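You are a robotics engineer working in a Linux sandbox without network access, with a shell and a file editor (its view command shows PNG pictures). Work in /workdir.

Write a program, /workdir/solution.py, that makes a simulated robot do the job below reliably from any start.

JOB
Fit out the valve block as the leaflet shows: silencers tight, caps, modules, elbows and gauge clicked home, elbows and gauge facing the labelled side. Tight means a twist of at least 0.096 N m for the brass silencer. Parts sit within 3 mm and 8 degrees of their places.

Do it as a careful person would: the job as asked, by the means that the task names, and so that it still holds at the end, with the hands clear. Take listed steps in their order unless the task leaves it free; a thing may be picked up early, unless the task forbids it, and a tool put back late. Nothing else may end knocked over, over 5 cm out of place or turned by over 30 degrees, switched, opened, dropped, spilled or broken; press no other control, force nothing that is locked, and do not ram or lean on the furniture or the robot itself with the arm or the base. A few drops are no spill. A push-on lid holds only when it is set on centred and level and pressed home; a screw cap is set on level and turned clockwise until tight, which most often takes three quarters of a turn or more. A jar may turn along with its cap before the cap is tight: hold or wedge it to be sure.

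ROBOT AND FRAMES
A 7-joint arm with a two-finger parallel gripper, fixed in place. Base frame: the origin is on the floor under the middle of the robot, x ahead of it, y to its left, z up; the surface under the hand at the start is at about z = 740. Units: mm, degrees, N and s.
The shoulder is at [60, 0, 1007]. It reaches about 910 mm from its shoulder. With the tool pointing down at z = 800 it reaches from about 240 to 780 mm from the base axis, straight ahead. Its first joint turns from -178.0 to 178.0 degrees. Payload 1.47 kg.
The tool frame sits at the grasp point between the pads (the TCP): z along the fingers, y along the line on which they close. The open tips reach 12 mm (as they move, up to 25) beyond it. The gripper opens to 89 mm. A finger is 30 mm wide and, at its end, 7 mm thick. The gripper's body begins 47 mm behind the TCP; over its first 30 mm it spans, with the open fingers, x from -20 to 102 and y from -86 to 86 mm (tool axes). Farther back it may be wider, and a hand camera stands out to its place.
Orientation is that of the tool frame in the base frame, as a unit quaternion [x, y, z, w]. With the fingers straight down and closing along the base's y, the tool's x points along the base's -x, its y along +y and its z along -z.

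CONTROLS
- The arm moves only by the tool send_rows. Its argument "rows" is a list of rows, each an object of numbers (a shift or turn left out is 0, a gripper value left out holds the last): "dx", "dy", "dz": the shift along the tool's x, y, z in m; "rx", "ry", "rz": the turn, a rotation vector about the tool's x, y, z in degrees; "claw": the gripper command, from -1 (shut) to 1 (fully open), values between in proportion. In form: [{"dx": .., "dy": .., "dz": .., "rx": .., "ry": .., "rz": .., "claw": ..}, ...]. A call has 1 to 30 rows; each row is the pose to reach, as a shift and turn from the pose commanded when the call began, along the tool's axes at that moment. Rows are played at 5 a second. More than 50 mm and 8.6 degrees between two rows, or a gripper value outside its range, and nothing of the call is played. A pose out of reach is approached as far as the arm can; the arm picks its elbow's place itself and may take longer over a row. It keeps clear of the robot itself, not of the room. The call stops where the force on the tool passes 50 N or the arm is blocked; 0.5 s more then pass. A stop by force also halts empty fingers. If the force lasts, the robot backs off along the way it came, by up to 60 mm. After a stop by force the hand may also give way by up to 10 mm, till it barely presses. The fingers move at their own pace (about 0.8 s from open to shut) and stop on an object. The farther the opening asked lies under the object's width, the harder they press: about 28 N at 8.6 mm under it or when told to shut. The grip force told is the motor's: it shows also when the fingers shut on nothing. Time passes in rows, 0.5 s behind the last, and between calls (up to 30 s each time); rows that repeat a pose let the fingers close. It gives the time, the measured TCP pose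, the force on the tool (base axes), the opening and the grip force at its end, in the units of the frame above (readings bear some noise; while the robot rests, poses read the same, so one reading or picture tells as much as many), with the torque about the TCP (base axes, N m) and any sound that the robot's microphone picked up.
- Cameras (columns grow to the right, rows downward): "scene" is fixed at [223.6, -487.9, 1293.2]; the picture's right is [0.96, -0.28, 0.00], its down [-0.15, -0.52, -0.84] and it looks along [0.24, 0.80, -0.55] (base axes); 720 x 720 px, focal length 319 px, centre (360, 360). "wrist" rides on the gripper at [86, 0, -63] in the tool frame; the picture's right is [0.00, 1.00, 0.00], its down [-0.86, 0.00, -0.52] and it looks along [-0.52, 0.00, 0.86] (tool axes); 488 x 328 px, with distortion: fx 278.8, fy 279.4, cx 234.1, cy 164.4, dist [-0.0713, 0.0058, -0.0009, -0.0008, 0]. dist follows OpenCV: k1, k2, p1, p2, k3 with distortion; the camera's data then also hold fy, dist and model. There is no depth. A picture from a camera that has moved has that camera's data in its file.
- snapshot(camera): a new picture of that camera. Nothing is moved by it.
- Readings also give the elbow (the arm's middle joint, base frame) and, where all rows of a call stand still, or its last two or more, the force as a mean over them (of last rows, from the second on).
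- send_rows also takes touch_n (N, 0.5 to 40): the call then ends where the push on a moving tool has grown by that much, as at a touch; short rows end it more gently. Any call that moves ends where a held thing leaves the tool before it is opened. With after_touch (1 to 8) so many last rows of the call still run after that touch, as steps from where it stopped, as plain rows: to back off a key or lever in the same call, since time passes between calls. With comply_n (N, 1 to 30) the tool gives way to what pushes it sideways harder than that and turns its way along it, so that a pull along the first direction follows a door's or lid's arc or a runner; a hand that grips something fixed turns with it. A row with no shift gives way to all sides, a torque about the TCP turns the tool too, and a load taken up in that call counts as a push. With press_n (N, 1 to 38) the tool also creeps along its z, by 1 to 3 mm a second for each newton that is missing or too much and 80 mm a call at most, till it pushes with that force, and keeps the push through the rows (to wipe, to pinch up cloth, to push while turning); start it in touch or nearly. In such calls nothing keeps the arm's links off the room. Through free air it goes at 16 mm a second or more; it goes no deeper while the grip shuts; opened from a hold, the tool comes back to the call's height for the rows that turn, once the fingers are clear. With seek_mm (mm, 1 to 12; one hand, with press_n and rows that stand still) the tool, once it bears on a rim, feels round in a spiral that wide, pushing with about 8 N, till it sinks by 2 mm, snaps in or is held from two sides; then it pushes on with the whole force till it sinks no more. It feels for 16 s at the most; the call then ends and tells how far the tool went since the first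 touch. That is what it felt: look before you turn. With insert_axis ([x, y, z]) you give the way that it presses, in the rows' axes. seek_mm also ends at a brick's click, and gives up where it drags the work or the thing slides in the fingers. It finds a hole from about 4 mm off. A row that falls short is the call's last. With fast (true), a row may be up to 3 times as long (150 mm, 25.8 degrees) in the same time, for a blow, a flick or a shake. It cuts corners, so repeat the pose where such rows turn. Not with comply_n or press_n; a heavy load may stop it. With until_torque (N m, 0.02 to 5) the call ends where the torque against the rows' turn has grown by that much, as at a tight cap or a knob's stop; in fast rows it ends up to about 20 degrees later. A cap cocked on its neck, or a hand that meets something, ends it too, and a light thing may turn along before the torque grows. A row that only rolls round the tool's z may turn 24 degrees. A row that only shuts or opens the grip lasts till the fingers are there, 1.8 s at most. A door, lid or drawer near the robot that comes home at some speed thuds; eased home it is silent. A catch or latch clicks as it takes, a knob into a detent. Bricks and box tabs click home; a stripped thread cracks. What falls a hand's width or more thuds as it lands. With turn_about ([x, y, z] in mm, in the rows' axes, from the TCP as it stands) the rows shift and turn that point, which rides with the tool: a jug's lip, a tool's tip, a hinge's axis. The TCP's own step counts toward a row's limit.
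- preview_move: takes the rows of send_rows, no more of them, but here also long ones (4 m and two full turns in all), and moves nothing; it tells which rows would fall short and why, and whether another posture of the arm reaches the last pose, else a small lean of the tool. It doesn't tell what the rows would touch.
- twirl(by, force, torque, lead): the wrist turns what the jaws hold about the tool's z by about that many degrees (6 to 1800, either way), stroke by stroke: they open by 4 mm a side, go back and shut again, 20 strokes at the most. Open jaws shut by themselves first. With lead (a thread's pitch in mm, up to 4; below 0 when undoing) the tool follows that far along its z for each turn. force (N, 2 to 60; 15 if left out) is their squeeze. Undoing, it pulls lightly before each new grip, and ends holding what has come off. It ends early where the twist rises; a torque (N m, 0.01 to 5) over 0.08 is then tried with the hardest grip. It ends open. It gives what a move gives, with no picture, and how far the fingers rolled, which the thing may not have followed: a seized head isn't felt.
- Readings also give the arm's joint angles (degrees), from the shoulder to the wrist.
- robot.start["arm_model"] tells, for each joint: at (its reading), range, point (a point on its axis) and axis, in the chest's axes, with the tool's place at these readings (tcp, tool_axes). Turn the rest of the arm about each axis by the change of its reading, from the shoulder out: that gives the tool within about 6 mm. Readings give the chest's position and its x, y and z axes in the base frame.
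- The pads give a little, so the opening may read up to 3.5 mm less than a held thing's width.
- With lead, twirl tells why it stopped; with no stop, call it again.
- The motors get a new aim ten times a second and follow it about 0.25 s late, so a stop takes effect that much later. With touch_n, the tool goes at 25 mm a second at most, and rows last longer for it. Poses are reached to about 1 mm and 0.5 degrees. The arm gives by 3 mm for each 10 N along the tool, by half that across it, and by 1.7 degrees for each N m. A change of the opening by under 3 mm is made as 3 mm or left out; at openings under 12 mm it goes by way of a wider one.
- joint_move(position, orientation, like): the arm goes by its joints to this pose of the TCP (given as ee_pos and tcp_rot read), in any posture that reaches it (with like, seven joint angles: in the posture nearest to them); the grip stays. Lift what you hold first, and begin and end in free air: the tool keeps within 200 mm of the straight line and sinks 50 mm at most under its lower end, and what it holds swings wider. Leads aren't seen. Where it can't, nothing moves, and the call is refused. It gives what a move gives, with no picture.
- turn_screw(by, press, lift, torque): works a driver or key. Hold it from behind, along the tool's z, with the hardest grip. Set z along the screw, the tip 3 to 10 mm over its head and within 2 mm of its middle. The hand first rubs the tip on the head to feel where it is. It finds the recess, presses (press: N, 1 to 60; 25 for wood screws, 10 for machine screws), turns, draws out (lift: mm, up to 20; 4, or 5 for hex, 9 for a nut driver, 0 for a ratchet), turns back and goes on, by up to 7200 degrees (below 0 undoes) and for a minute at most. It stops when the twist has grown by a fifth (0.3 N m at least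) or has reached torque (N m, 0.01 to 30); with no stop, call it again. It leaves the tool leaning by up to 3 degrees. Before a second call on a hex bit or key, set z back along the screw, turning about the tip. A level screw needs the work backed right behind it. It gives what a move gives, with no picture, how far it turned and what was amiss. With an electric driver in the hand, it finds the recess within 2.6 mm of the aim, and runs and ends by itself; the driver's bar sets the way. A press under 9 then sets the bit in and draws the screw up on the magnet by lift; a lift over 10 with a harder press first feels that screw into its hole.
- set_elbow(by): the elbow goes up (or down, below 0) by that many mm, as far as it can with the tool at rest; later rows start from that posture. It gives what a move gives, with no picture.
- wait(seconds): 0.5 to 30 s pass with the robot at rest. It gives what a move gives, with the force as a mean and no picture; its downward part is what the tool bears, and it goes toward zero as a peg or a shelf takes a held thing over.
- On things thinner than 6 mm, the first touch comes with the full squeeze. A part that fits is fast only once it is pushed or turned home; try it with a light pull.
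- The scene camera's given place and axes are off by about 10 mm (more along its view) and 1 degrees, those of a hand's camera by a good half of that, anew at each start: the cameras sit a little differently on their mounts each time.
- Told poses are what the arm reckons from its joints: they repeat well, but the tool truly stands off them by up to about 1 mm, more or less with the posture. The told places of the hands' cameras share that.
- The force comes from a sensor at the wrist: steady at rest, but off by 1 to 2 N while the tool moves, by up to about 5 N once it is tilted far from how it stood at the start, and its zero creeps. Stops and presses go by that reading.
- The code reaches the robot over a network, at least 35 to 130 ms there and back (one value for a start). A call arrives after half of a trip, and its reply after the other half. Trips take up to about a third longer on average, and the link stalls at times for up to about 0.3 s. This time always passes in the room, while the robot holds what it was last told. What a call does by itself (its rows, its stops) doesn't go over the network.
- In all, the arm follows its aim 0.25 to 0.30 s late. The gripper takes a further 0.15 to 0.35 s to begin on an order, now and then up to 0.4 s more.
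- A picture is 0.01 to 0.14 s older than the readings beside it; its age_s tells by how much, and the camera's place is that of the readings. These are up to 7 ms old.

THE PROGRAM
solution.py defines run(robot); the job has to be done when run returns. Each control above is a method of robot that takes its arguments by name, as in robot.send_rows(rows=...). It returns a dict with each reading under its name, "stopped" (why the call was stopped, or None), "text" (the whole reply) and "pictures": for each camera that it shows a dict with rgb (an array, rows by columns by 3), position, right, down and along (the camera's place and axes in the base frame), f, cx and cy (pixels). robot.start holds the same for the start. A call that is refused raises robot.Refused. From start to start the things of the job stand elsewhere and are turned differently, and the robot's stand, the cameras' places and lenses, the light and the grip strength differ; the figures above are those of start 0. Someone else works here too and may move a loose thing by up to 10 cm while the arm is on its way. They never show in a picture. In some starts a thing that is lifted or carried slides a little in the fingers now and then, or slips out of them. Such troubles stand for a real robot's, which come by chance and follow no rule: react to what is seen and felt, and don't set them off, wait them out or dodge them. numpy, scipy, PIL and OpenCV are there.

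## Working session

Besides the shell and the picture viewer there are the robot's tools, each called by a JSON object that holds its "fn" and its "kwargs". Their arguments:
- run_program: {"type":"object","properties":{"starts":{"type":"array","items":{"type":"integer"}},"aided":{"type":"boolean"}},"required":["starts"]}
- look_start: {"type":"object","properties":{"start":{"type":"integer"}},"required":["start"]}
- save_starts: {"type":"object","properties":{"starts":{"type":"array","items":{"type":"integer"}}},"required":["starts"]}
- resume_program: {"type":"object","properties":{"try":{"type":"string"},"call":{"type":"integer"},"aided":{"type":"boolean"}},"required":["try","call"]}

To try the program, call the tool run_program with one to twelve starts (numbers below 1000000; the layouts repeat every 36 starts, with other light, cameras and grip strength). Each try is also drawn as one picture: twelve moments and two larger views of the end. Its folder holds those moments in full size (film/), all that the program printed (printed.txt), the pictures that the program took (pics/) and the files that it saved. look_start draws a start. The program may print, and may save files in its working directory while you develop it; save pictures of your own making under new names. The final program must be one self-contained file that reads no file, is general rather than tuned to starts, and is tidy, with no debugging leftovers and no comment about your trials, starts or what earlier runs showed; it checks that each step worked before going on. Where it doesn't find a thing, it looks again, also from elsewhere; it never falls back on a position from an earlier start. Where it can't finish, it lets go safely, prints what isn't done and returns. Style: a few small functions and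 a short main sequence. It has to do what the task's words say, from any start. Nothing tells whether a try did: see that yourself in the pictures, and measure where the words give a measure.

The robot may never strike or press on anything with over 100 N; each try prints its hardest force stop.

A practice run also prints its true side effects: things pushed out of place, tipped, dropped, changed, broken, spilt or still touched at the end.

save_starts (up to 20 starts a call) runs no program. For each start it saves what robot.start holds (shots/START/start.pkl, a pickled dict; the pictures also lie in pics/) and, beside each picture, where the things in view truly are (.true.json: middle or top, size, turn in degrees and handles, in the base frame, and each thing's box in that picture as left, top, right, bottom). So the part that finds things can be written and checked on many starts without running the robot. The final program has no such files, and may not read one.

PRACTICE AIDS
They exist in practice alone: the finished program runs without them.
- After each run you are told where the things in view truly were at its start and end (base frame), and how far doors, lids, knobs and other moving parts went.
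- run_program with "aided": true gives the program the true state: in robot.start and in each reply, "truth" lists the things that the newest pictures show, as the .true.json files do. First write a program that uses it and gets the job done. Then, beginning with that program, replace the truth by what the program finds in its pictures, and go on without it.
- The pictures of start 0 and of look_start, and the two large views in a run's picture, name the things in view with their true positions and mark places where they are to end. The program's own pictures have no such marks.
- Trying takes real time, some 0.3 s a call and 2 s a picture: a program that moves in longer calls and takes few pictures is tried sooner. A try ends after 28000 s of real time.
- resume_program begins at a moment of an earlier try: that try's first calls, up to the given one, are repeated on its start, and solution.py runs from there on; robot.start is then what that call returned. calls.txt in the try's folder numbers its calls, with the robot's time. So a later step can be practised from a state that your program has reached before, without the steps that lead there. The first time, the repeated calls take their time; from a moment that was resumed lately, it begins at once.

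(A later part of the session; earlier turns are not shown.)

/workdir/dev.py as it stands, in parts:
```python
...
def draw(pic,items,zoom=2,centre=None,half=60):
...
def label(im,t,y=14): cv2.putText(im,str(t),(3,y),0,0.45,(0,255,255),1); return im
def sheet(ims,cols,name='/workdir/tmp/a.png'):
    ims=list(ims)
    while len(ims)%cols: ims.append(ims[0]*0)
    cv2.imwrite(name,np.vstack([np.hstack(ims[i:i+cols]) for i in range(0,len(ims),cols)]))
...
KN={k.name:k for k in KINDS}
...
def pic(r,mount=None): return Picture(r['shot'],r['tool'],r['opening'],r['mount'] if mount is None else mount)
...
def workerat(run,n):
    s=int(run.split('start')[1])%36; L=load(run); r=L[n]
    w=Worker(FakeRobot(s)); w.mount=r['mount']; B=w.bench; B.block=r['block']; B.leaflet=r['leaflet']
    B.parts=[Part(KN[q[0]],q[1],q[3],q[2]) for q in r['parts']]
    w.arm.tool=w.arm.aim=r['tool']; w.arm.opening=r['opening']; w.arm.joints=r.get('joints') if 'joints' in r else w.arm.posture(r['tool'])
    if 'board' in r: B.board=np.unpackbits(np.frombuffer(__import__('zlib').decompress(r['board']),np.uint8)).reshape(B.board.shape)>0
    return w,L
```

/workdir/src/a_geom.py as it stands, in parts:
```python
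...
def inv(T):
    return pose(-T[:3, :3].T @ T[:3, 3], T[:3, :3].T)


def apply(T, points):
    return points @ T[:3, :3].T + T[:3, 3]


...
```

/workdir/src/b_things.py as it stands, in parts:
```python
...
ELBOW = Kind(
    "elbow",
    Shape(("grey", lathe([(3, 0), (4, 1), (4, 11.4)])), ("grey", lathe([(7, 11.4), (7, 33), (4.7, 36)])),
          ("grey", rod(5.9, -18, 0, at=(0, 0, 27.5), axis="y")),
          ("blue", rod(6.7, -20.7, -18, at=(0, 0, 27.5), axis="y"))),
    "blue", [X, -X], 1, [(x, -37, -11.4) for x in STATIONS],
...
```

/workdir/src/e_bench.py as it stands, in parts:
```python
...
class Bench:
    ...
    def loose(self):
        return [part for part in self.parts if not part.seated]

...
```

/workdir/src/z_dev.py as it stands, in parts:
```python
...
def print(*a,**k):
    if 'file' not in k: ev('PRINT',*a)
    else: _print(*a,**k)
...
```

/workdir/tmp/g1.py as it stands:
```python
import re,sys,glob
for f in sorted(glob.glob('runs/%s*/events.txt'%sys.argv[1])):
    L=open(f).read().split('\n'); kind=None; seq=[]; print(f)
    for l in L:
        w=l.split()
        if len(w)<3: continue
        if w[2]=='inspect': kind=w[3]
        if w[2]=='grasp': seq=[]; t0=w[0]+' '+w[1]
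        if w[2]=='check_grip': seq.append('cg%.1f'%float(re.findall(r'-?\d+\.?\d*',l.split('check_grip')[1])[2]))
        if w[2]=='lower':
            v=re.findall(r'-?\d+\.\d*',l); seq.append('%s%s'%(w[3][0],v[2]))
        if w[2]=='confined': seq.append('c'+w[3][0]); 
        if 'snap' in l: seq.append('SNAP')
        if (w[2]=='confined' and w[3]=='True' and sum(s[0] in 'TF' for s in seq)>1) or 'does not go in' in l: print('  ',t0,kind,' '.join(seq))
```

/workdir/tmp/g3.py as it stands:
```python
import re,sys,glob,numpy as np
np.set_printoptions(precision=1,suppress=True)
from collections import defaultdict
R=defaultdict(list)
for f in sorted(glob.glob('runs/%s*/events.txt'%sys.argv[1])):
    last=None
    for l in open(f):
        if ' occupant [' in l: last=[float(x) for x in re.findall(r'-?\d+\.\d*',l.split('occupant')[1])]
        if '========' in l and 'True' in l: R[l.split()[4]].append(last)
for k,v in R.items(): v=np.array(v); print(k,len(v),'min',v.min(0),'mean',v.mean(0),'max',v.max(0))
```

{"fn": "run_program", "kwargs": {"starts": [6,7,10,11,12,13,14,15,16,17]}}

```text
start 6: the program ran to its end; ended at 2550 s after 1465 calls; force stops 0; side effects: none; picture: runs/018_start6/film.png
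truly, at the start (base frame, mm): valve coil middle [392.0, 211.0, 757.0], turned -9.0 degrees; valve coil middle [541.0, 110.0, 757.0], turned 117.0 degrees; valve coil middle [294.0, 187.0, 757.0], turned -163.0 degrees; valve coil middle [543.0, 276.0, 757.0], turned 97.0 degrees; brass silencer middle [243.0, -203.0, 749.0], turned -65.0 degrees; brass silencer middle [297.0, -271.0, 749.0], turned -80.0 degrees; coil cap middle [367.0, -236.0, 747.0], turned -9.0 degrees; coil cap middle [360.0, 17.0, 747.0], turned -44.0 degrees; coil cap middle [303.0, 275.0, 747.0], turned -33.0 degrees; coil cap middle [292.0, -22.0, 747.0], turned -74.0 degrees; indicator module middle [292.0, 95.0, 750.0], turned -43.0 degrees; indicator module middle [217.0, 56.0, 750.0], turned 15.0 degrees; indicator module middle [509.0, 204.0, 750.0], turned 11.0 degrees; indicator module middle [560.0, -53.0, 750.0], turned -76.0 degrees; air elbow middle [524.0, -628.0, 747.0], turned -42.0 degrees; air elbow middle [551.0, -170.0, 747.0], turned 39.0 degrees
truly, at the end (base frame, mm): valve coil middle [459.0, -174.0, 793.0], turned -90.0 degrees; valve coil middle [459.0, -122.0, 793.0], turned -90.0 degrees; valve coil middle [459.0, -226.0, 793.0], turned -90.0 degrees; valve coil middle [459.0, -278.0, 793.0], turned -91.0 degrees; brass silencer middle [410.0, -338.0, 787.0], turned 123.0 degrees; brass silencer middle [410.0, -62.0, 787.0], turned -179.0 degrees; coil cap middle [474.0, -122.0, 817.0], turned 79.0 degrees; coil cap middle [474.0, -174.0, 817.0], turned 8.0 degrees; coil cap middle [474.0, -278.0, 817.0], turned -34.0 degrees; coil cap middle [474.0, -226.0, 817.0], turned -147.0 degrees; indicator module middle [442.0, -174.0, 799.0], turned 90.0 degrees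; indicator module middle [442.0, -226.0, 799.0], turned 90.0 degrees; indicator module middle [442.0, -278.0, 799.0], turned 0.0 degrees; indicator module middle [442.0, -122.0, 799.0], turned 90.0 degrees; air elbow middle [396.0, -174.0, 782.0], turned -91.0 degrees; air elbow middle [396.0, -122.0, 782.0], turned -89.0 degrees

start 7: the program ran to its end; ended at 2655 s after 1480 calls; force stops 0; side effects: none; picture: runs/018_start7/film.png
truly, at the start (base frame, mm): valve coil middle [595.0, 346.0, 757.0], turned 90.0 degrees; valve coil middle [558.0, 433.0, 757.0], turned 137.0 degrees; valve coil middle [543.0, 276.0, 757.0], turned -163.0 degrees; valve coil middle [604.0, -62.0, 757.0], turned 66.0 degrees; brass silencer middle [419.0, -166.0, 749.0], turned -1.0 degrees; brass silencer middle [322.0, -387.0, 749.0], turned 40.0 degrees; coil cap middle [280.0, 90.0, 747.0], turned 94.0 degrees; coil cap middle [389.0, -84.0, 747.0], turned -75.0 degrees; coil cap middle [630.0, 35.0, 747.0], turned -127.0 degrees; coil cap middle [560.0, 200.0, 747.0], turned -52.0 degrees; indicator module middle [496.0, 165.0, 750.0], turned 13.0 degrees; indicator module middle [322.0, -198.0, 750.0], turned 52.0 degrees; indicator module middle [377.0, -129.0, 750.0], turned 166.0 degrees; indicator module middle [393.0, -13.0, 750.0], turned -135.0 degrees; air elbow middle [294.0, -462.0, 747.0], turned -69.0 degrees; air elbow middle [647.0, -364.0, 747.0], turned 96.0 degrees
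truly, at the end (base frame, mm): valve coil middle [509.0, -126.0, 793.0], turned -91.0 degrees; valve coil middle [509.0, -178.0, 793.0], turned -90.0 degrees; valve coil middle [509.0, -74.0, 793.0], turned -90.0 degrees; valve coil middle [509.0, -22.0, 793.0], turned -90.0 degrees; brass silencer middle [460.0, -238.0, 787.0], turned -180.0 degrees; brass silencer middle [460.0, 38.0, 787.0], turned 180.0 degrees; coil cap middle [524.0, -178.0, 817.0], turned 125.0 degrees; coil cap middle [524.0, -22.0, 817.0], turned -73.0 degrees; coil cap middle [524.0, -74.0, 817.0], turned -132.0 degrees; coil cap middle [524.0, -126.0, 817.0], turned -45.0 degrees; indicator module middle [492.0, -178.0, 799.0], turned 0.0 degrees; indicator module middle [492.0, -22.0, 799.0], turned 0.0 degrees; indicator module middle [492.0, -126.0, 799.0], turned 0.0 degrees; indicator module middle [492.0, -74.0, 799.0], turned 0.0 degrees; air elbow middle [446.0, -178.0, 782.0], turned -90.0 degrees; air elbow middle [446.0, -74.0, 782.0], turned -89.0 degrees

start 10: the program ran to its end; ended at 2905 s after 1627 calls; force stops 0; side effects: none; picture: runs/018_start10/film.png
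truly, at the start (base frame, mm): valve coil middle [237.0, 627.0, 757.0], turned -77.0 degrees; valve coil middle [393.0, 549.0, 757.0], turned 87.0 degrees; valve coil middle [605.0, 424.0, 757.0], turned 51.0 degrees; valve coil middle [348.0, 335.0, 757.0], turned 36.0 degrees; brass silencer middle [391.0, 153.0, 749.0], turned -77.0 degrees; brass silencer middle [649.0, 221.0, 749.0], turned 160.0 degrees; coil cap middle [226.0, 333.0, 747.0], turned 118.0 degrees; coil cap middle [158.0, 606.0, 747.0], turned -91.0 degrees; coil cap middle [268.0, 455.0, 747.0], turned 69.0 degrees; coil cap middle [436.0, 291.0, 747.0], turned -66.0 degrees; indicator module middle [197.0, 503.0, 750.0], turned -25.0 degrees; indicator module middle [274.0, 371.0, 750.0], turned 2.0 degrees; indicator module middle [357.0, 256.0, 750.0], turned 31.0 degrees; indicator module middle [195.0, 418.0, 750.0], turned 87.0 degrees; air elbow middle [610.0, 11.0, 747.0], turned -49.0 degrees; air elbow middle [676.0, 360.0, 747.0], turned 150.0 degrees
truly, at the end (base frame, mm): valve coil middle [557.0, 305.0, 793.0], turned -45.0 degrees; valve coil middle [520.0, 341.0, 793.0], turned -45.0 degrees; valve coil middle [446.0, 415.0, 793.0], turned -45.0 degrees; valve coil middle [483.0, 378.0, 793.0], turned -45.0 degrees; brass silencer middle [564.0, 228.0, 787.0], turned -136.0 degrees; brass silencer middle [369.0, 423.0, 787.0], turned -74.0 degrees; coil cap middle [530.0, 352.0, 817.0], turned 167.0 degrees; coil cap middle [567.0, 315.0, 817.0], turned -57.0 degrees; coil cap middle [494.0, 389.0, 817.0], turned 109.0 degrees; coil cap middle [457.0, 426.0, 817.0], turned -32.0 degrees; indicator module middle [545.0, 293.0, 799.0], turned 45.0 degrees; indicator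 module middle [471.0, 366.0, 799.0], turned 45.0 degrees; indicator module middle [434.0, 403.0, 799.0], turned 135.0 degrees; indicator module middle [508.0, 329.0, 799.0], turned 45.0 degrees; air elbow middle [475.0, 297.0, 782.0], turned -45.0 degrees; air elbow middle [402.0, 371.0, 782.0], turned -45.0 degrees

start 11: the program ran to its end; ended at 2091 s after 895 calls; force stops 0; side effects: none; picture: runs/018_start11/film.png
truly, at the start (base frame, mm): valve coil middle [533.0, 445.0, 757.0], turned -100.0 degrees; valve coil middle [664.0, 541.0, 757.0], turned -9.0 degrees; valve coil middle [685.0, 457.0, 757.0], turned 131.0 degrees; valve coil middle [718.0, 259.0, 757.0], turned 49.0 degrees; brass silencer middle [725.0, -207.0, 749.0], turned 73.0 degrees; brass silencer middle [649.0, 274.0, 749.0], turned 128.0 degrees; coil cap middle [412.0, 411.0, 747.0], turned 127.0 degrees; coil cap middle [322.0, 460.0, 747.0], turned -13.0 degrees; coil cap middle [433.0, 254.0, 747.0], turned -141.0 degrees; coil cap middle [367.0, 140.0, 747.0], turned 176.0 degrees; indicator module middle [560.0, 546.0, 750.0], turned 157.0 degrees; indicator module middle [365.0, 361.0, 750.0], turned 39.0 degrees; indicator module middle [464.0, 570.0, 750.0], turned 13.0 degrees; indicator module middle [371.0, 432.0, 750.0], turned 76.0 degrees; air elbow middle [654.0, 87.0, 747.0], turned -160.0 degrees; air elbow middle [421.0, -97.0, 747.0], turned -32.0 degrees
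truly, at the end (base frame, mm): valve coil middle [559.0, 226.0, 793.0], turned -90.0 degrees; valve coil middle [755.0, 530.0, 757.0], turned -14.0 degrees; valve coil middle [559.0, 174.0, 793.0], turned -90.0 degrees; valve coil middle [559.0, 278.0, 793.0], turned -90.0 degrees; brass silencer middle [510.0, 338.0, 787.0], turned -180.0 degrees; brass silencer middle [510.0, 62.0, 787.0], turned 124.0 degrees; coil cap middle [412.0, 411.0, 747.0], turned 127.0 degrees; coil cap middle [322.0, 460.0, 747.0], turned -13.0 degrees; coil cap middle [433.0, 254.0, 747.0], turned -141.0 degrees; coil cap middle [367.0, 140.0, 747.0], turned 176.0 degrees; indicator module middle [560.0, 546.0, 750.0], turned 157.0 degrees; indicator module middle [365.0, 361.0, 750.0], turned 39.0 degrees; indicator module middle [464.0, 570.0, 750.0], turned 13.0 degrees; indicator module middle [371.0, 432.0, 750.0], turned 76.0 degrees; air elbow middle [654.0, 87.0, 747.0], turned -160.0 degrees; air elbow middle [421.0, -97.0, 747.0], turned -32.0 degrees

start 12: the program ran to its end; ended at 2718 s after 1769 calls; force stops 0; side effects: none; picture: runs/018_start12/film.png
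truly, at the start (base frame, mm): valve coil middle [86.0, 600.0, 757.0], turned -48.0 degrees; valve coil middle [141.0, 804.0, 757.0], turned -53.0 degrees; valve coil middle [461.0, 455.0, 757.0], turned -2.0 degrees; valve coil middle [364.0, 594.0, 757.0], turned 169.0 degrees; brass silencer middle [283.0, 334.0, 749.0], turned 109.0 degrees; brass silencer middle [236.0, 291.0, 749.0], turned -123.0 degrees; coil cap middle [246.0, 393.0, 747.0], turned -153.0 degrees; coil cap middle [260.0, 657.0, 747.0], turned 117.0 degrees; coil cap middle [-14.0, 619.0, 747.0], turned -147.0 degrees; coil cap middle [18.0, 641.0, 747.0], turned 155.0 degrees; indicator module middle [118.0, 405.0, 750.0], turned 126.0 degrees; indicator module middle [189.0, 384.0, 750.0], turned 153.0 degrees; indicator module middle [208.0, 584.0, 750.0], turned -84.0 degrees; indicator module middle [174.0, 519.0, 750.0], turned 151.0 degrees; air elbow middle [260.0, 212.0, 747.0], turned -174.0 degrees; air elbow middle [635.0, -65.0, 747.0], turned 80.0 degrees
truly, at the end (base frame, mm): valve coil middle [414.0, 377.0, 793.0], turned -45.0 degrees; valve coil middle [450.0, 340.0, 793.0], turned -45.0 degrees; valve coil middle [340.0, 451.0, 793.0], turned -45.0 degrees; valve coil middle [377.0, 414.0, 793.0], turned -45.0 degrees; brass silencer middle [263.0, 458.0, 787.0], turned 46.0 degrees; brass silencer middle [458.0, 263.0, 787.0], turned -135.0 degrees; coil cap middle [351.0, 461.0, 817.0], turned -109.0 degrees; coil cap middle [388.0, 424.0, 817.0], turned -170.0 degrees; coil cap middle [461.0, 351.0, 817.0], turned -104.0 degrees; coil cap middle [424.0, 387.0, 817.0], turned -147.0 degrees; indicator module middle [402.0, 365.0, 799.0], turned 45.0 degrees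; indicator module middle [328.0, 439.0, 799.0], turned 135.0 degrees; indicator module middle [438.0, 328.0, 799.0], turned 45.0 degrees; indicator module middle [365.0, 402.0, 799.0], turned 135.0 degrees; air elbow middle [296.0, 406.0, 782.0], turned -45.0 degrees; air elbow middle [406.0, 296.0, 782.0], turned -44.0 degrees

start 13: the program ran to its end; ended at 2640 s after 1537 calls; force stops 0; side effects: none; picture: runs/018_start13/film.png
truly, at the start (base frame, mm): valve coil middle [347.0, 229.0, 757.0], turned -157.0 degrees; valve coil middle [489.0, 255.0, 757.0], turned 75.0 degrees; valve coil middle [413.0, 369.0, 757.0], turned -159.0 degrees; valve coil middle [322.0, -108.0, 757.0], turned -139.0 degrees; brass silencer middle [398.0, -349.0, 749.0], turned 4.0 degrees; brass silencer middle [567.0, -124.0, 749.0], turned 155.0 degrees; coil cap middle [633.0, 204.0, 747.0], turned -13.0 degrees; coil cap middle [622.0, 76.0, 747.0], turned 172.0 degrees; coil cap middle [406.0, 118.0, 747.0], turned 51.0 degrees; coil cap middle [483.0, 402.0, 747.0], turned 180.0 degrees; indicator module middle [465.0, 160.0, 750.0], turned 122.0 degrees; indicator module middle [404.0, -149.0, 750.0], turned -93.0 degrees; indicator module middle [598.0, -23.0, 750.0], turned -16.0 degrees; indicator module middle [566.0, 242.0, 750.0], turned 165.0 degrees; air elbow middle [303.0, -201.0, 747.0], turned 134.0 degrees; air elbow middle [564.0, -188.0, 748.0], turned 8.0 degrees
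truly, at the end (base frame, mm): valve coil middle [509.0, -126.0, 793.0], turned -90.0 degrees; valve coil middle [509.0, -74.0, 793.0], turned -90.0 degrees; valve coil middle [509.0, -178.0, 793.0], turned -90.0 degrees; valve coil middle [509.0, -22.0, 793.0], turned -90.0 degrees; brass silencer middle [460.0, 38.0, 787.0], turned 180.0 degrees; brass silencer middle [460.0, -238.0, 787.0], turned 180.0 degrees; coil cap middle [524.0, -126.0, 817.0], turned -4.0 degrees; coil cap middle [524.0, -22.0, 817.0], turned -170.0 degrees; coil cap middle [524.0, -74.0, 817.0], turned 56.0 degrees; coil cap middle [524.0, -178.0, 817.0], turned -180.0 degrees; indicator module middle [492.0, -126.0, 799.0], turned 0.0 degrees; indicator module middle [492.0, -23.0, 799.0], turned -90.0 degrees; indicator module middle [492.0, -75.0, 799.0], turned 90.0 degrees; indicator module middle [492.0, -178.0, 799.0], turned 90.0 degrees; air elbow middle [446.0, -126.0, 782.0], turned -89.0 degrees; air elbow middle [446.0, -22.0, 782.0], turned -92.0 degrees

start 14: the program ran to its end; ended at 2435 s after 1412 calls; force stops 0; side effects: none; picture: runs/018_start14/film.png
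truly, at the start (base frame, mm): valve coil middle [603.0, 114.0, 757.0], turned -46.0 degrees; valve coil middle [372.0, 42.0, 757.0], turned 162.0 degrees; valve coil middle [374.0, -205.0, 757.0], turned 32.0 degrees; valve coil middle [369.0, -80.0, 757.0], turned 116.0 degrees; brass silencer middle [547.0, -411.0, 749.0], turned 82.0 degrees; brass silencer middle [602.0, -192.0, 749.0], turned 11.0 degrees; coil cap middle [542.0, 153.0, 747.0], turned -43.0 degrees; coil cap middle [394.0, 118.0, 747.0], turned -52.0 degrees; coil cap middle [365.0, -266.0, 747.0], turned 48.0 degrees; coil cap middle [278.0, -76.0, 747.0], turned -53.0 degrees; indicator module middle [442.0, 182.0, 750.0], turned -47.0 degrees; indicator module middle [544.0, 50.0, 750.0], turned 10.0 degrees; indicator module middle [490.0, 105.0, 750.0], turned -177.0 degrees; indicator module middle [334.0, 109.0, 750.0], turned 79.0 degrees; air elbow middle [308.0, -269.0, 747.0], turned -99.0 degrees; air elbow middle [348.0, -351.0, 747.0], turned 167.0 degrees
truly, at the end (base frame, mm): valve coil middle [509.0, -278.0, 793.0], turned -90.0 degrees; valve coil middle [509.0, -226.0, 793.0], turned -90.0 degrees; valve coil middle [509.0, -122.0, 793.0], turned -89.0 degrees; valve coil middle [509.0, -174.0, 793.0], turned -90.0 degrees; brass silencer middle [460.0, -62.0, 787.0], turned 1.0 degrees; brass silencer middle [460.0, -338.0, 787.0], turned -61.0 degrees; coil cap middle [524.0, -278.0, 817.0], turned 97.0 degrees; coil cap middle [524.0, -226.0, 817.0], turned -58.0 degrees; coil cap middle [524.0, -122.0, 817.0], turned 46.0 degrees; coil cap middle [524.0, -174.0, 817.0], turned -92.0 degrees; indicator module middle [492.0, -278.0, 799.0], turned 0.0 degrees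; indicator module middle [492.0, -123.0, 799.0], turned 90.0 degrees; indicator module middle [492.0, -174.0, 799.0], turned 0.0 degrees; indicator module middle [492.0, -226.0, 799.0], turned 0.0 degrees; air elbow middle [446.0, -174.0, 782.0], turned -90.0 degrees; air elbow middle [446.0, -226.0, 782.0], turned -90.0 degrees

start 15: the program ran to its end; ended at 2677 s after 1528 calls; force stops 0; side effects: none; picture: runs/018_start15/film.png
truly, at the start (base frame, mm): valve coil middle [56.0, 539.0, 757.0], turned -150.0 degrees; valve coil middle [204.0, 406.0, 757.0], turned -80.0 degrees; valve coil middle [339.0, 301.0, 757.0], turned -151.0 degrees; valve coil middle [386.0, 190.0, 757.0], turned 13.0 degrees; brass silencer middle [574.0, 402.0, 749.0], turned 119.0 degrees; brass silencer middle [819.0, 121.0, 749.0], turned 91.0 degrees; coil cap middle [260.0, 493.0, 747.0], turned 143.0 degrees; coil cap middle [392.0, 584.0, 747.0], turned -89.0 degrees; coil cap middle [337.0, 552.0, 747.0], turned 179.0 degrees; coil cap middle [532.0, 462.0, 747.0], turned -2.0 degrees; indicator module middle [273.0, 200.0, 750.0], turned 85.0 degrees; indicator module middle [287.0, 403.0, 750.0], turned -119.0 degrees; indicator module middle [218.0, 586.0, 750.0], turned -9.0 degrees; indicator module middle [429.0, 140.0, 750.0], turned 120.0 degrees; air elbow middle [572.0, -18.0, 747.0], turned 159.0 degrees; air elbow middle [506.0, 43.0, 747.0], turned -24.0 degrees
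truly, at the end (base frame, mm): valve coil middle [557.0, 234.0, 793.0], turned -45.0 degrees; valve coil middle [520.0, 270.0, 793.0], turned -45.0 degrees; valve coil middle [483.0, 307.0, 793.0], turned -45.0 degrees; valve coil middle [446.0, 344.0, 793.0], turned -45.0 degrees; brass silencer middle [564.0, 157.0, 787.0], turned 179.0 degrees; brass silencer middle [369.0, 352.0, 787.0], turned -135.0 degrees; coil cap middle [567.0, 245.0, 817.0], turned -172.0 degrees; coil cap middle [530.0, 281.0, 817.0], turned -42.0 degrees; coil cap middle [494.0, 318.0, 817.0], turned -134.0 degrees; coil cap middle [457.0, 355.0, 817.0], turned 48.0 degrees; indicator module middle [508.0, 258.0, 799.0], turned 45.0 degrees; indicator module middle [471.0, 295.0, 799.0], turned 45.0 degrees; indicator module middle [545.0, 222.0, 799.0], turned 135.0 degrees; indicator module middle [434.0, 332.0, 799.0], turned 135.0 degrees; air elbow middle [439.0, 263.0, 782.0], turned -44.0 degrees; air elbow middle [402.0, 300.0, 782.0], turned -46.0 degrees

start 16: the program ran to its end; ended at 2451 s after 1505 calls; force stops 0; side effects: none; picture: runs/018_start16/film.png
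truly, at the start (base frame, mm): valve coil middle [511.0, 306.0, 757.0], turned 145.0 degrees; valve coil middle [582.0, 205.0, 757.0], turned -66.0 degrees; valve coil middle [429.0, 420.0, 757.0], turned -167.0 degrees; valve coil middle [478.0, 129.0, 757.0], turned 93.0 degrees; brass silencer middle [506.0, -218.0, 749.0], turned -9.0 degrees; brass silencer middle [491.0, -361.0, 749.0], turned 68.0 degrees; coil cap middle [451.0, 192.0, 747.0], turned 160.0 degrees; coil cap middle [575.0, 373.0, 747.0], turned -49.0 degrees; coil cap middle [627.0, 350.0, 747.0], turned -107.0 degrees; coil cap middle [476.0, -99.0, 747.0], turned 22.0 degrees; indicator module middle [364.0, 145.0, 750.0], turned 21.0 degrees; indicator module middle [501.0, 187.0, 750.0], turned -146.0 degrees; indicator module middle [488.0, 28.0, 750.0], turned -37.0 degrees; indicator module middle [722.0, 232.0, 750.0], turned -157.0 degrees; air elbow middle [709.0, -114.0, 747.0], turned -25.0 degrees; air elbow middle [700.0, -193.0, 747.0], turned 71.0 degrees
truly, at the end (base frame, mm): valve coil middle [609.0, -76.0, 793.0], turned -90.0 degrees; valve coil middle [609.0, -24.0, 793.0], turned -90.0 degrees; valve coil middle [609.0, -128.0, 793.0], turned -90.0 degrees; valve coil middle [609.0, 28.0, 793.0], turned -90.0 degrees; brass silencer middle [560.0, -188.0, 787.0], turned 60.0 degrees; brass silencer middle [560.0, 88.0, 787.0], turned 120.0 degrees; coil cap middle [624.0, -24.0, 817.0], turned 159.0 degrees; coil cap middle [624.0, -128.0, 817.0], turned -44.0 degrees; coil cap middle [624.0, -76.0, 817.0], turned -109.0 degrees; coil cap middle [624.0, 28.0, 817.0], turned 23.0 degrees; indicator module middle [592.0, -76.0, 799.0], turned 0.0 degrees; indicator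 module middle [592.0, -24.0, 799.0], turned 0.0 degrees; indicator module middle [592.0, 28.0, 799.0], turned 90.0 degrees; indicator module middle [592.0, -128.0, 799.0], turned 0.0 degrees; air elbow middle [546.0, 28.0, 782.0], turned -90.0 degrees; air elbow middle [546.0, -76.0, 782.0], turned -89.0 degrees

start 17: the program ran to its end; ended at 2594 s after 1587 calls; force stops 0; side effects: none; picture: runs/018_start17/film.png
truly, at the start (base frame, mm): valve coil middle [337.0, 655.0, 757.0], turned 42.0 degrees; valve coil middle [271.0, 706.0, 757.0], turned -35.0 degrees; valve coil middle [118.0, 544.0, 757.0], turned -106.0 degrees; valve coil middle [469.0, 519.0, 757.0], turned -148.0 degrees; brass silencer middle [783.0, 59.0, 749.0], turned -174.0 degrees; brass silencer middle [422.0, 478.0, 749.0], turned 85.0 degrees; coil cap middle [-11.0, 576.0, 747.0], turned -140.0 degrees; coil cap middle [194.0, 702.0, 747.0], turned 144.0 degrees; coil cap middle [282.0, 319.0, 747.0], turned -56.0 degrees; coil cap middle [320.0, 198.0, 747.0], turned 145.0 degrees; indicator module middle [51.0, 489.0, 750.0], turned 32.0 degrees; indicator module middle [50.0, 615.0, 750.0], turned -44.0 degrees; indicator module middle [94.0, 465.0, 750.0], turned 72.0 degrees; indicator module middle [164.0, 460.0, 750.0], turned 104.0 degrees; air elbow middle [678.0, 271.0, 747.0], turned -178.0 degrees; air elbow middle [438.0, 172.0, 747.0], turned -143.0 degrees
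truly, at the end (base frame, mm): valve coil middle [451.0, 340.0, 793.0], turned -44.0 degrees; valve coil middle [414.0, 377.0, 793.0], turned -45.0 degrees; valve coil middle [377.0, 413.0, 793.0], turned -45.0 degrees; valve coil middle [340.0, 450.0, 793.0], turned -45.0 degrees; brass silencer middle [263.0, 458.0, 787.0], turned -126.0 degrees; brass silencer middle [458.0, 263.0, 787.0], turned -135.0 degrees; coil cap middle [461.0, 351.0, 817.0], turned -113.0 degrees; coil cap middle [424.0, 387.0, 817.0], turned -172.0 degrees; coil cap middle [351.0, 461.0, 817.0], turned -13.0 degrees; coil cap middle [388.0, 424.0, 817.0], turned -164.0 degrees; indicator module middle [402.0, 365.0, 799.0], turned 45.0 degrees; indicator module middle [439.0, 328.0, 799.0], turned 45.0 degrees; indicator module middle [365.0, 401.0, 799.0], turned 45.0 degrees; indicator module middle [328.0, 438.0, 799.0], turned 135.0 degrees; air elbow middle [369.0, 332.0, 782.0], turned -45.0 degrees; air elbow middle [296.0, 406.0, 782.0], turned -45.0 degrees
```

```bash
cd /workdir; cp solution.py tmp/sol_018.py; cat > tmp/summ.sh <<'EOF'
for d in runs/$1_start*; do echo "== $d: $(grep -c 'fit =====.*True' $d/events.txt)"; grep -h -E "PRINT|pop|crack|thud|Traceback|Error" $d/events.txt | cut -d' ' -f3- | sed 's/PRINT //; s/Trying again: //' | sort | uniq -c | sort -rn | cut -c1-120; done
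EOF
bash tmp/summ.sh 018; python3 tmp/g1.py 018 | grep -v events; python3 tmp/g3.py 018
```

```text
== runs/018_start10: 19
      1 the arm was stopped: stopped in row 1: the held thing left the tool; the commanded pose is now the measured one.
      1 All parts are fitted.
== runs/018_start11: 5
     14 there is no way to take the coil.
      1 the coil is not where it was seen.
      1 Stopping: the coil could not be fitted.
      1 Not fitted: coil, cap, cap, cap, cap, module, module, module, module, elbow, elbow, elbow, elbow, gauge
== runs/018_start12: 19
      1 the coil does not go in.
      1 the arm was stopped on its way: the held thing left the tool; the commanded pose is now the measured one.
      1 ['heard: thud']
      1 All parts are fitted.
== runs/018_start13: 19
      1 All parts are fitted.
== runs/018_start14: 19
      1 All parts are fitted.
== runs/018_start15: 19
      1 All parts are fitted.
== runs/018_start16: 19
      1 All parts are fitted.
== runs/018_start17: 17
      2 the arm was stopped on its way: the held thing left the tool; the commanded pose is now the measured one.
      1 ['heard: thud']
      1 Stopping: the elbow could not be fitted.
      1 Not fitted: elbow, gauge
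      1 Giving up: no loose elbow is to be seen.
== runs/018_start6: 19
      1 the elbow has moved.
      1 All parts are fitted.
== runs/018_start7: 19
      1 the module has moved.
      1 ['heard: pop']
      1 All parts are fitted.
   2134 p151 elbow cg0.0 F-0.5 F0.9 F-0.1 T-8.7 cT
   173 p24 silencer cg0.0 F1.5 F-2.9 cT
   940 p62 coil cg2.3 F37.5 F37.5 F36.9 F37.1 F37.4 F49.8 F51.7
   2512 p177 elbow cg-0.2 F0.5 F0.5 T-8.7 cT
   225 p28 silencer cg0.0 F0.6 cF T-3.7 cT
   460 p36 silencer cg0.0 F0.5 cF T-3.5 cT
   1992 p140 elbow cg0.0 F1.4 T-9.1 cT
   2430 p172 elbow cg0.0 F0.7 T-8.3 cT
   1822 p136 elbow cg0.0 F1.8 F2.7 T-8.1 cT
   1950 p144 elbow cg0.0 F1.1 F0.5 F2. T-8.8 cT
silencer 20 min [-0.4 -0.4  0.  -1.5 -1.  -0.3] mean [-0.  -0.1  0.3 -1.   0.1 40.1] max [ 0.2  0.5  0.9 -0.6  1.1 66.7]
coil 39 min [-1.1 -0.7 -2.4 -2.3 -1.  -0.7] mean [ 0.  -0.  -1.3 -1.3 -0.1 -0. ] max [ 1.1  1.2 -0.4  0.2  1.6  1. ]
cap 36 min [-0.3 -0.4 -2.1 -0.2 -1.  -5.3] mean [-0.  -0.  -1.7  0.9  0.4  0.3] max [ 0.2  0.4 -1.1  1.7  1.7 10.9]
module 36 min [-0.5 -0.6 -0.2 -0.9 -0.5 -0.6] mean [ 0.1  0.1  0.3 -0.2  0.  20.1] max [ 0.7  0.6  0.8  0.5  0.8 90.4]
elbow 35 min [-0.5 -0.1 -0.1 -0.2 -0.5 -2. ] mean [ 0.   0.2  0.3  0.2  0.1 -0.1] max [0.3 0.6 0.7 0.7 0.7 1.1]
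gauge 8 min [-0.5  0.5 -0.8  0.5 -2.3 -0.1] mean [ 0.4  0.8 -0.6  0.9 -0.6  0.4] max [ 1.6  1.2 -0.1  1.   0.8  0.8]
```

```bash
cd /workdir && tail -22 runs/018_start17/events.txt | cut -c1-140; echo; grep -B7 -A7 "pop" runs/018_start7/events.txt | cut -c1-140; echo; grep -B22 -A8 -m1 "coil does not" runs/018_start12/events.txt | grep -v push| cut -c1-140; grep -B4 -A4 thud runs/018_start12/events.txt | cut -c1-140
```

```text
2190 p160 inspect elbow [361.1 163.2 746.9] up [ 1.  0. -0.] yaw 169
2203 p160 hover cost 35 w27.7 open 42 sure 1 lean 60 30 goal [ 26.  -37.   -7.9] [0. 0. 0.]
2208 p161 grasp [ 159.6 -168.   -28. ] [-12.1 -89.4 -12.4] w27.6
2214 p162 check_grip [0. 0. 0.] [0. 0. 0.]
2222 p162 push [2 9] False [ 25.8 -37.1  -2.6] [ 0.2 -0.1 -0.1] w27.6
2223 p162 lower True [ 25.9 -37.3  -8.4] [ 0.2 -0.1 -0.1] w27.6
2226 p162 confined True
2245 p164 occupant [ 0.23 -0.27  1.62] [ 0.2  0.1 -1.5]
2253 p164 hover cost 3 w27.7 open 36 sure 1 lean 0 0 goal [ 26.  -37.  -11.4] [-0.  0. -0.]
2258 p164 grasp [ 26.  -37.   -9.9] [-0.1  0.  -1.8] w27.2
2267 p164 ['heard: snap']
2267 p164 push [ 5.6 36. ] True [ 26.1 -37.4 -11.2] [-0.1  0.  -0.1] w27.2
2282 p166 occupant [0.04 0.18 0.38] [ 0.6 -0.3 -0.1]
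2282 p166 fit ======== elbow True
2372 p178 survey [0, 0, 0, 0, 0, 1]
2456 p190 survey [0, 0, 0, 0, 0, 1]
2525 p202 survey [0, 0, 0, 0, 0, 2]
2583 p214 survey [0, 0, 0, 0, 0, 4]
2583 p214 PRINT Giving up: no loose elbow is to be seen.
2583 p214 fit ======== elbow False
2583 p214 PRINT Stopping: the elbow could not be fitted.
2594 p215 PRINT Not fitted: elbow, gauge

2315 p164 check_grip [0. 0. 0.] [0. 0. 0.]
2320 p164 lower True [ 26.3 -36.7  -7.8] [ -0.1   0.  -14.9] w27.5
2323 p164 confined True
2342 p166 occupant [0.01 0.25 1.31] [  0.6  -0.1 -15.8]
2351 p166 hover cost 1 w27.7 open 42 sure 1 lean 0 0 goal [ 26.  -37.  -11.4] [-0.  0. -0.]
2355 p166 grasp [ 26.  -37.1 -10.1] [ -0.2   0.  -15.9] w27.5
2365 p166 ['heard: snap']
2366 p166 ['heard: pop']
2366 p166 push [ 5.5 36. ] False [ 26.1 -37.3 -11.4] [-0.2  0.  -0.1] w27.2
2367 p166 ['heard: snap']
2381 p168 occupant [ 0.15 -0.09  0.44] [ 0.4 -0.2  0.2]
2390 p168 hover cost 3 w27.7 open 36 sure 1 lean 0 0 goal [ 26.  -37.  -11.4] [ 0. -0. -0.]
2394 p168 grasp [ 26.  -37.2 -11. ] [-0.  -0.   0.2] w27.5
2409 p170 occupant [0.24 0.04 0.19] [0.5 0.  0.1]
2409 p170 fit ======== elbow True

997 p63 lower False [77.9 35.3 37.5] [-0.6 -0.2  0. ] w27.9
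1028 p63 lower False [78.2 35.4 36.9] [-0.5 -0.1  0.2] w27.9
1057 p63 lower False [78.5 35.6 37.1] [-0.2  0.1  0. ] w27.9
1081 p63 lower False [77.8 35.3 37.4] [-0.3 -0.1  0. ] w27.9
1089 p63 lower False [78.1 32.1 49.8] [ 0.2 -0.2  0. ] w27.9
1097 p63 lower False [78.  38.4 51.7] [ 0.1 -0.   0. ] w27.9
1098 p63 PRINT Trying again: the coil does not go in.
1111 p63 lower False [-310.7  -98.2  -23.8] [ -0.5   0.3 -43.1] w27.9
1131 p65 look_around [0, 1, 4, 4, 3, 1]
1151 p67 occupant None
1172 p69 inspect coil [ 75.  531.6 756.5] up [-0. -0.  1.] yaw -88
1178 p69 hover cost 2 w28.0 open 42 sure 1 lean 0 0 goal [78. 34.  1.] [0. 0. 0.]
1184 p70 grasp [-311.7  -99.1  -34.8] [ -0.   -0.  -41.8] w27.9
1190 p71 check_grip [0. 0. 0.] [0. 0. 0.]
2266 p159 inspect elbow [672.6 370.1 746.4] up [ 1.  0. -0.] yaw 47
2266 p159 detour True (13s)
2287 p159 hover cost 51 w27.7 open 42 sure 1 lean 10 10 goal [ 100.8 -171.9  -28. ] [119.3 -15.7 119.3]
2293 p160 grasp [211.6 179.4 -27.9] [-90.5 -52.7 -90.3] w27.6
2298 p160 ['heard: thud']
2298 p160 PRINT Trying again: the arm was stopped on its way: the held thing left the tool; the commanded pose is now the measured one.
2318 p162 look_around [0, 0, 0, 0, 2, 1]
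2337 p164 inspect elbow [689.2 256.7 746.4] up [1. 0. 0.] yaw -66
2347 p164 hover cost 33 w27.7 open 42 sure 1 lean 60 30 goal [ 26.  -37.   -7.9] [0. 0. 0.]
```

View /workdir/runs/018_start17/film.png

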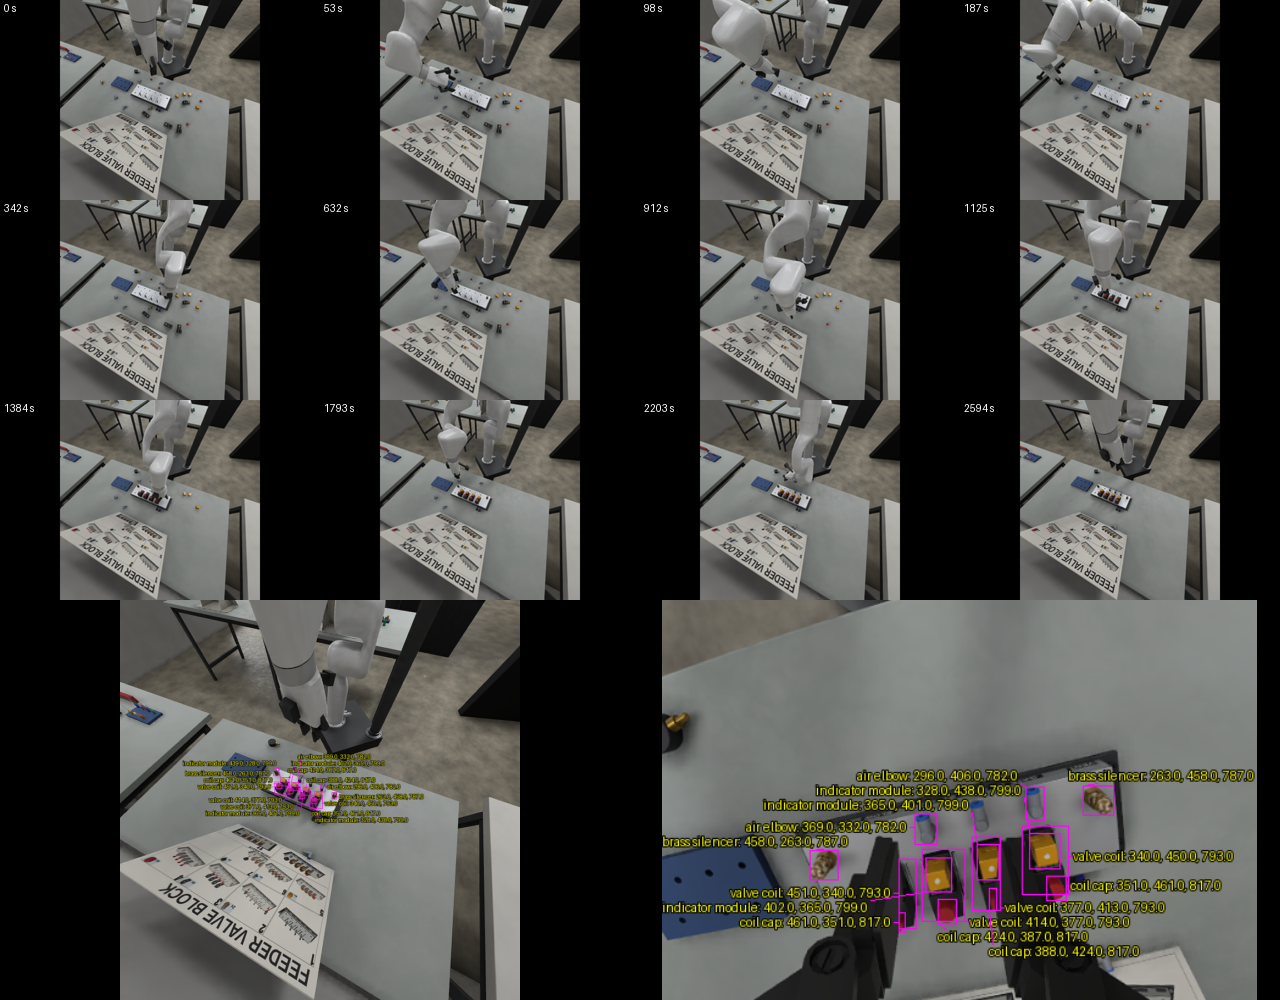

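```bash
cd /workdir && grep -E "survey|look_around|held thing|thud|inspect elbow" runs/018_start17/events.txt | cut -c1-120; cat > tmp/c17.py <<'EOF'
exec(open('/workdir/dev.py').read())
w,L=workerat('018_start17',21); B=w.bench
print([(apply(inv(B.block),p.centre).round()) for p in B.parts if p.kind is ELBOW], apply(inv(B.block),B.leaflet[:3,3]))
w,L=workerat('018_start17',213); B=w.bench
print([(p.kind.name,apply(inv(B.block),p.centre).round()) for p in B.loose()])
ims=[label(draw(pic(L[n]),[(KN[q[0]].shape,q[1]) for q in L[n+1]['parts'] if not q[2]],0.8),n) for n in (17,18,19,174,175,176,186,187,188)]
sheet(ims,3)
EOF
python3 tmp/c17.py
```

```text
144 p21 survey [2, 4, 4, 4, 3, 1]
1243 p91 PRINT Trying again: the arm was stopped on its way: the held thing left the tool; the commanded pose is now the
1262 p93 look_around [0, 0, 0, 4, 4, 1]
1802 p135 inspect elbow [436.9 172.7 746.9] up [ 1.  0. -0.] yaw -170
1927 p143 inspect elbow [243.9 278.6 746.9] up [ 1.  0. -0.] yaw 20
2065 p151 inspect elbow [616.5 397.2 746.9] up [ 1.  0. -0.] yaw 27
2095 p152 ['heard: thud']
2095 p152 PRINT Trying again: the arm was stopped on its way: the held thing left the tool; the commanded pose is now th
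2117 p154 look_around [0, 0, 0, 0, 1, 1]
2137 p156 inspect elbow [676.7 272.6 746.9] up [ 1.  0. -0.] yaw 137
2190 p160 inspect elbow [361.1 163.2 746.9] up [ 1.  0. -0.] yaw 169
2372 p178 survey [0, 0, 0, 0, 0, 1]
2456 p190 survey [0, 0, 0, 0, 0, 1]
2525 p202 survey [0, 0, 0, 0, 0, 2]
2583 p214 survey [0, 0, 0, 0, 0, 4]
[array([ -25., -170.,  -28.]), array([ 188., -109.,  -28.]), array([287., 131., -28.])] [-33.07 226.8  -35.  ]
[('gauge', array([ 265., -197.,  -25.])), ('gauge', array([-321.,   68.,  -19.])), ('gauge', array([-593., -201.,  -19.]))]
```

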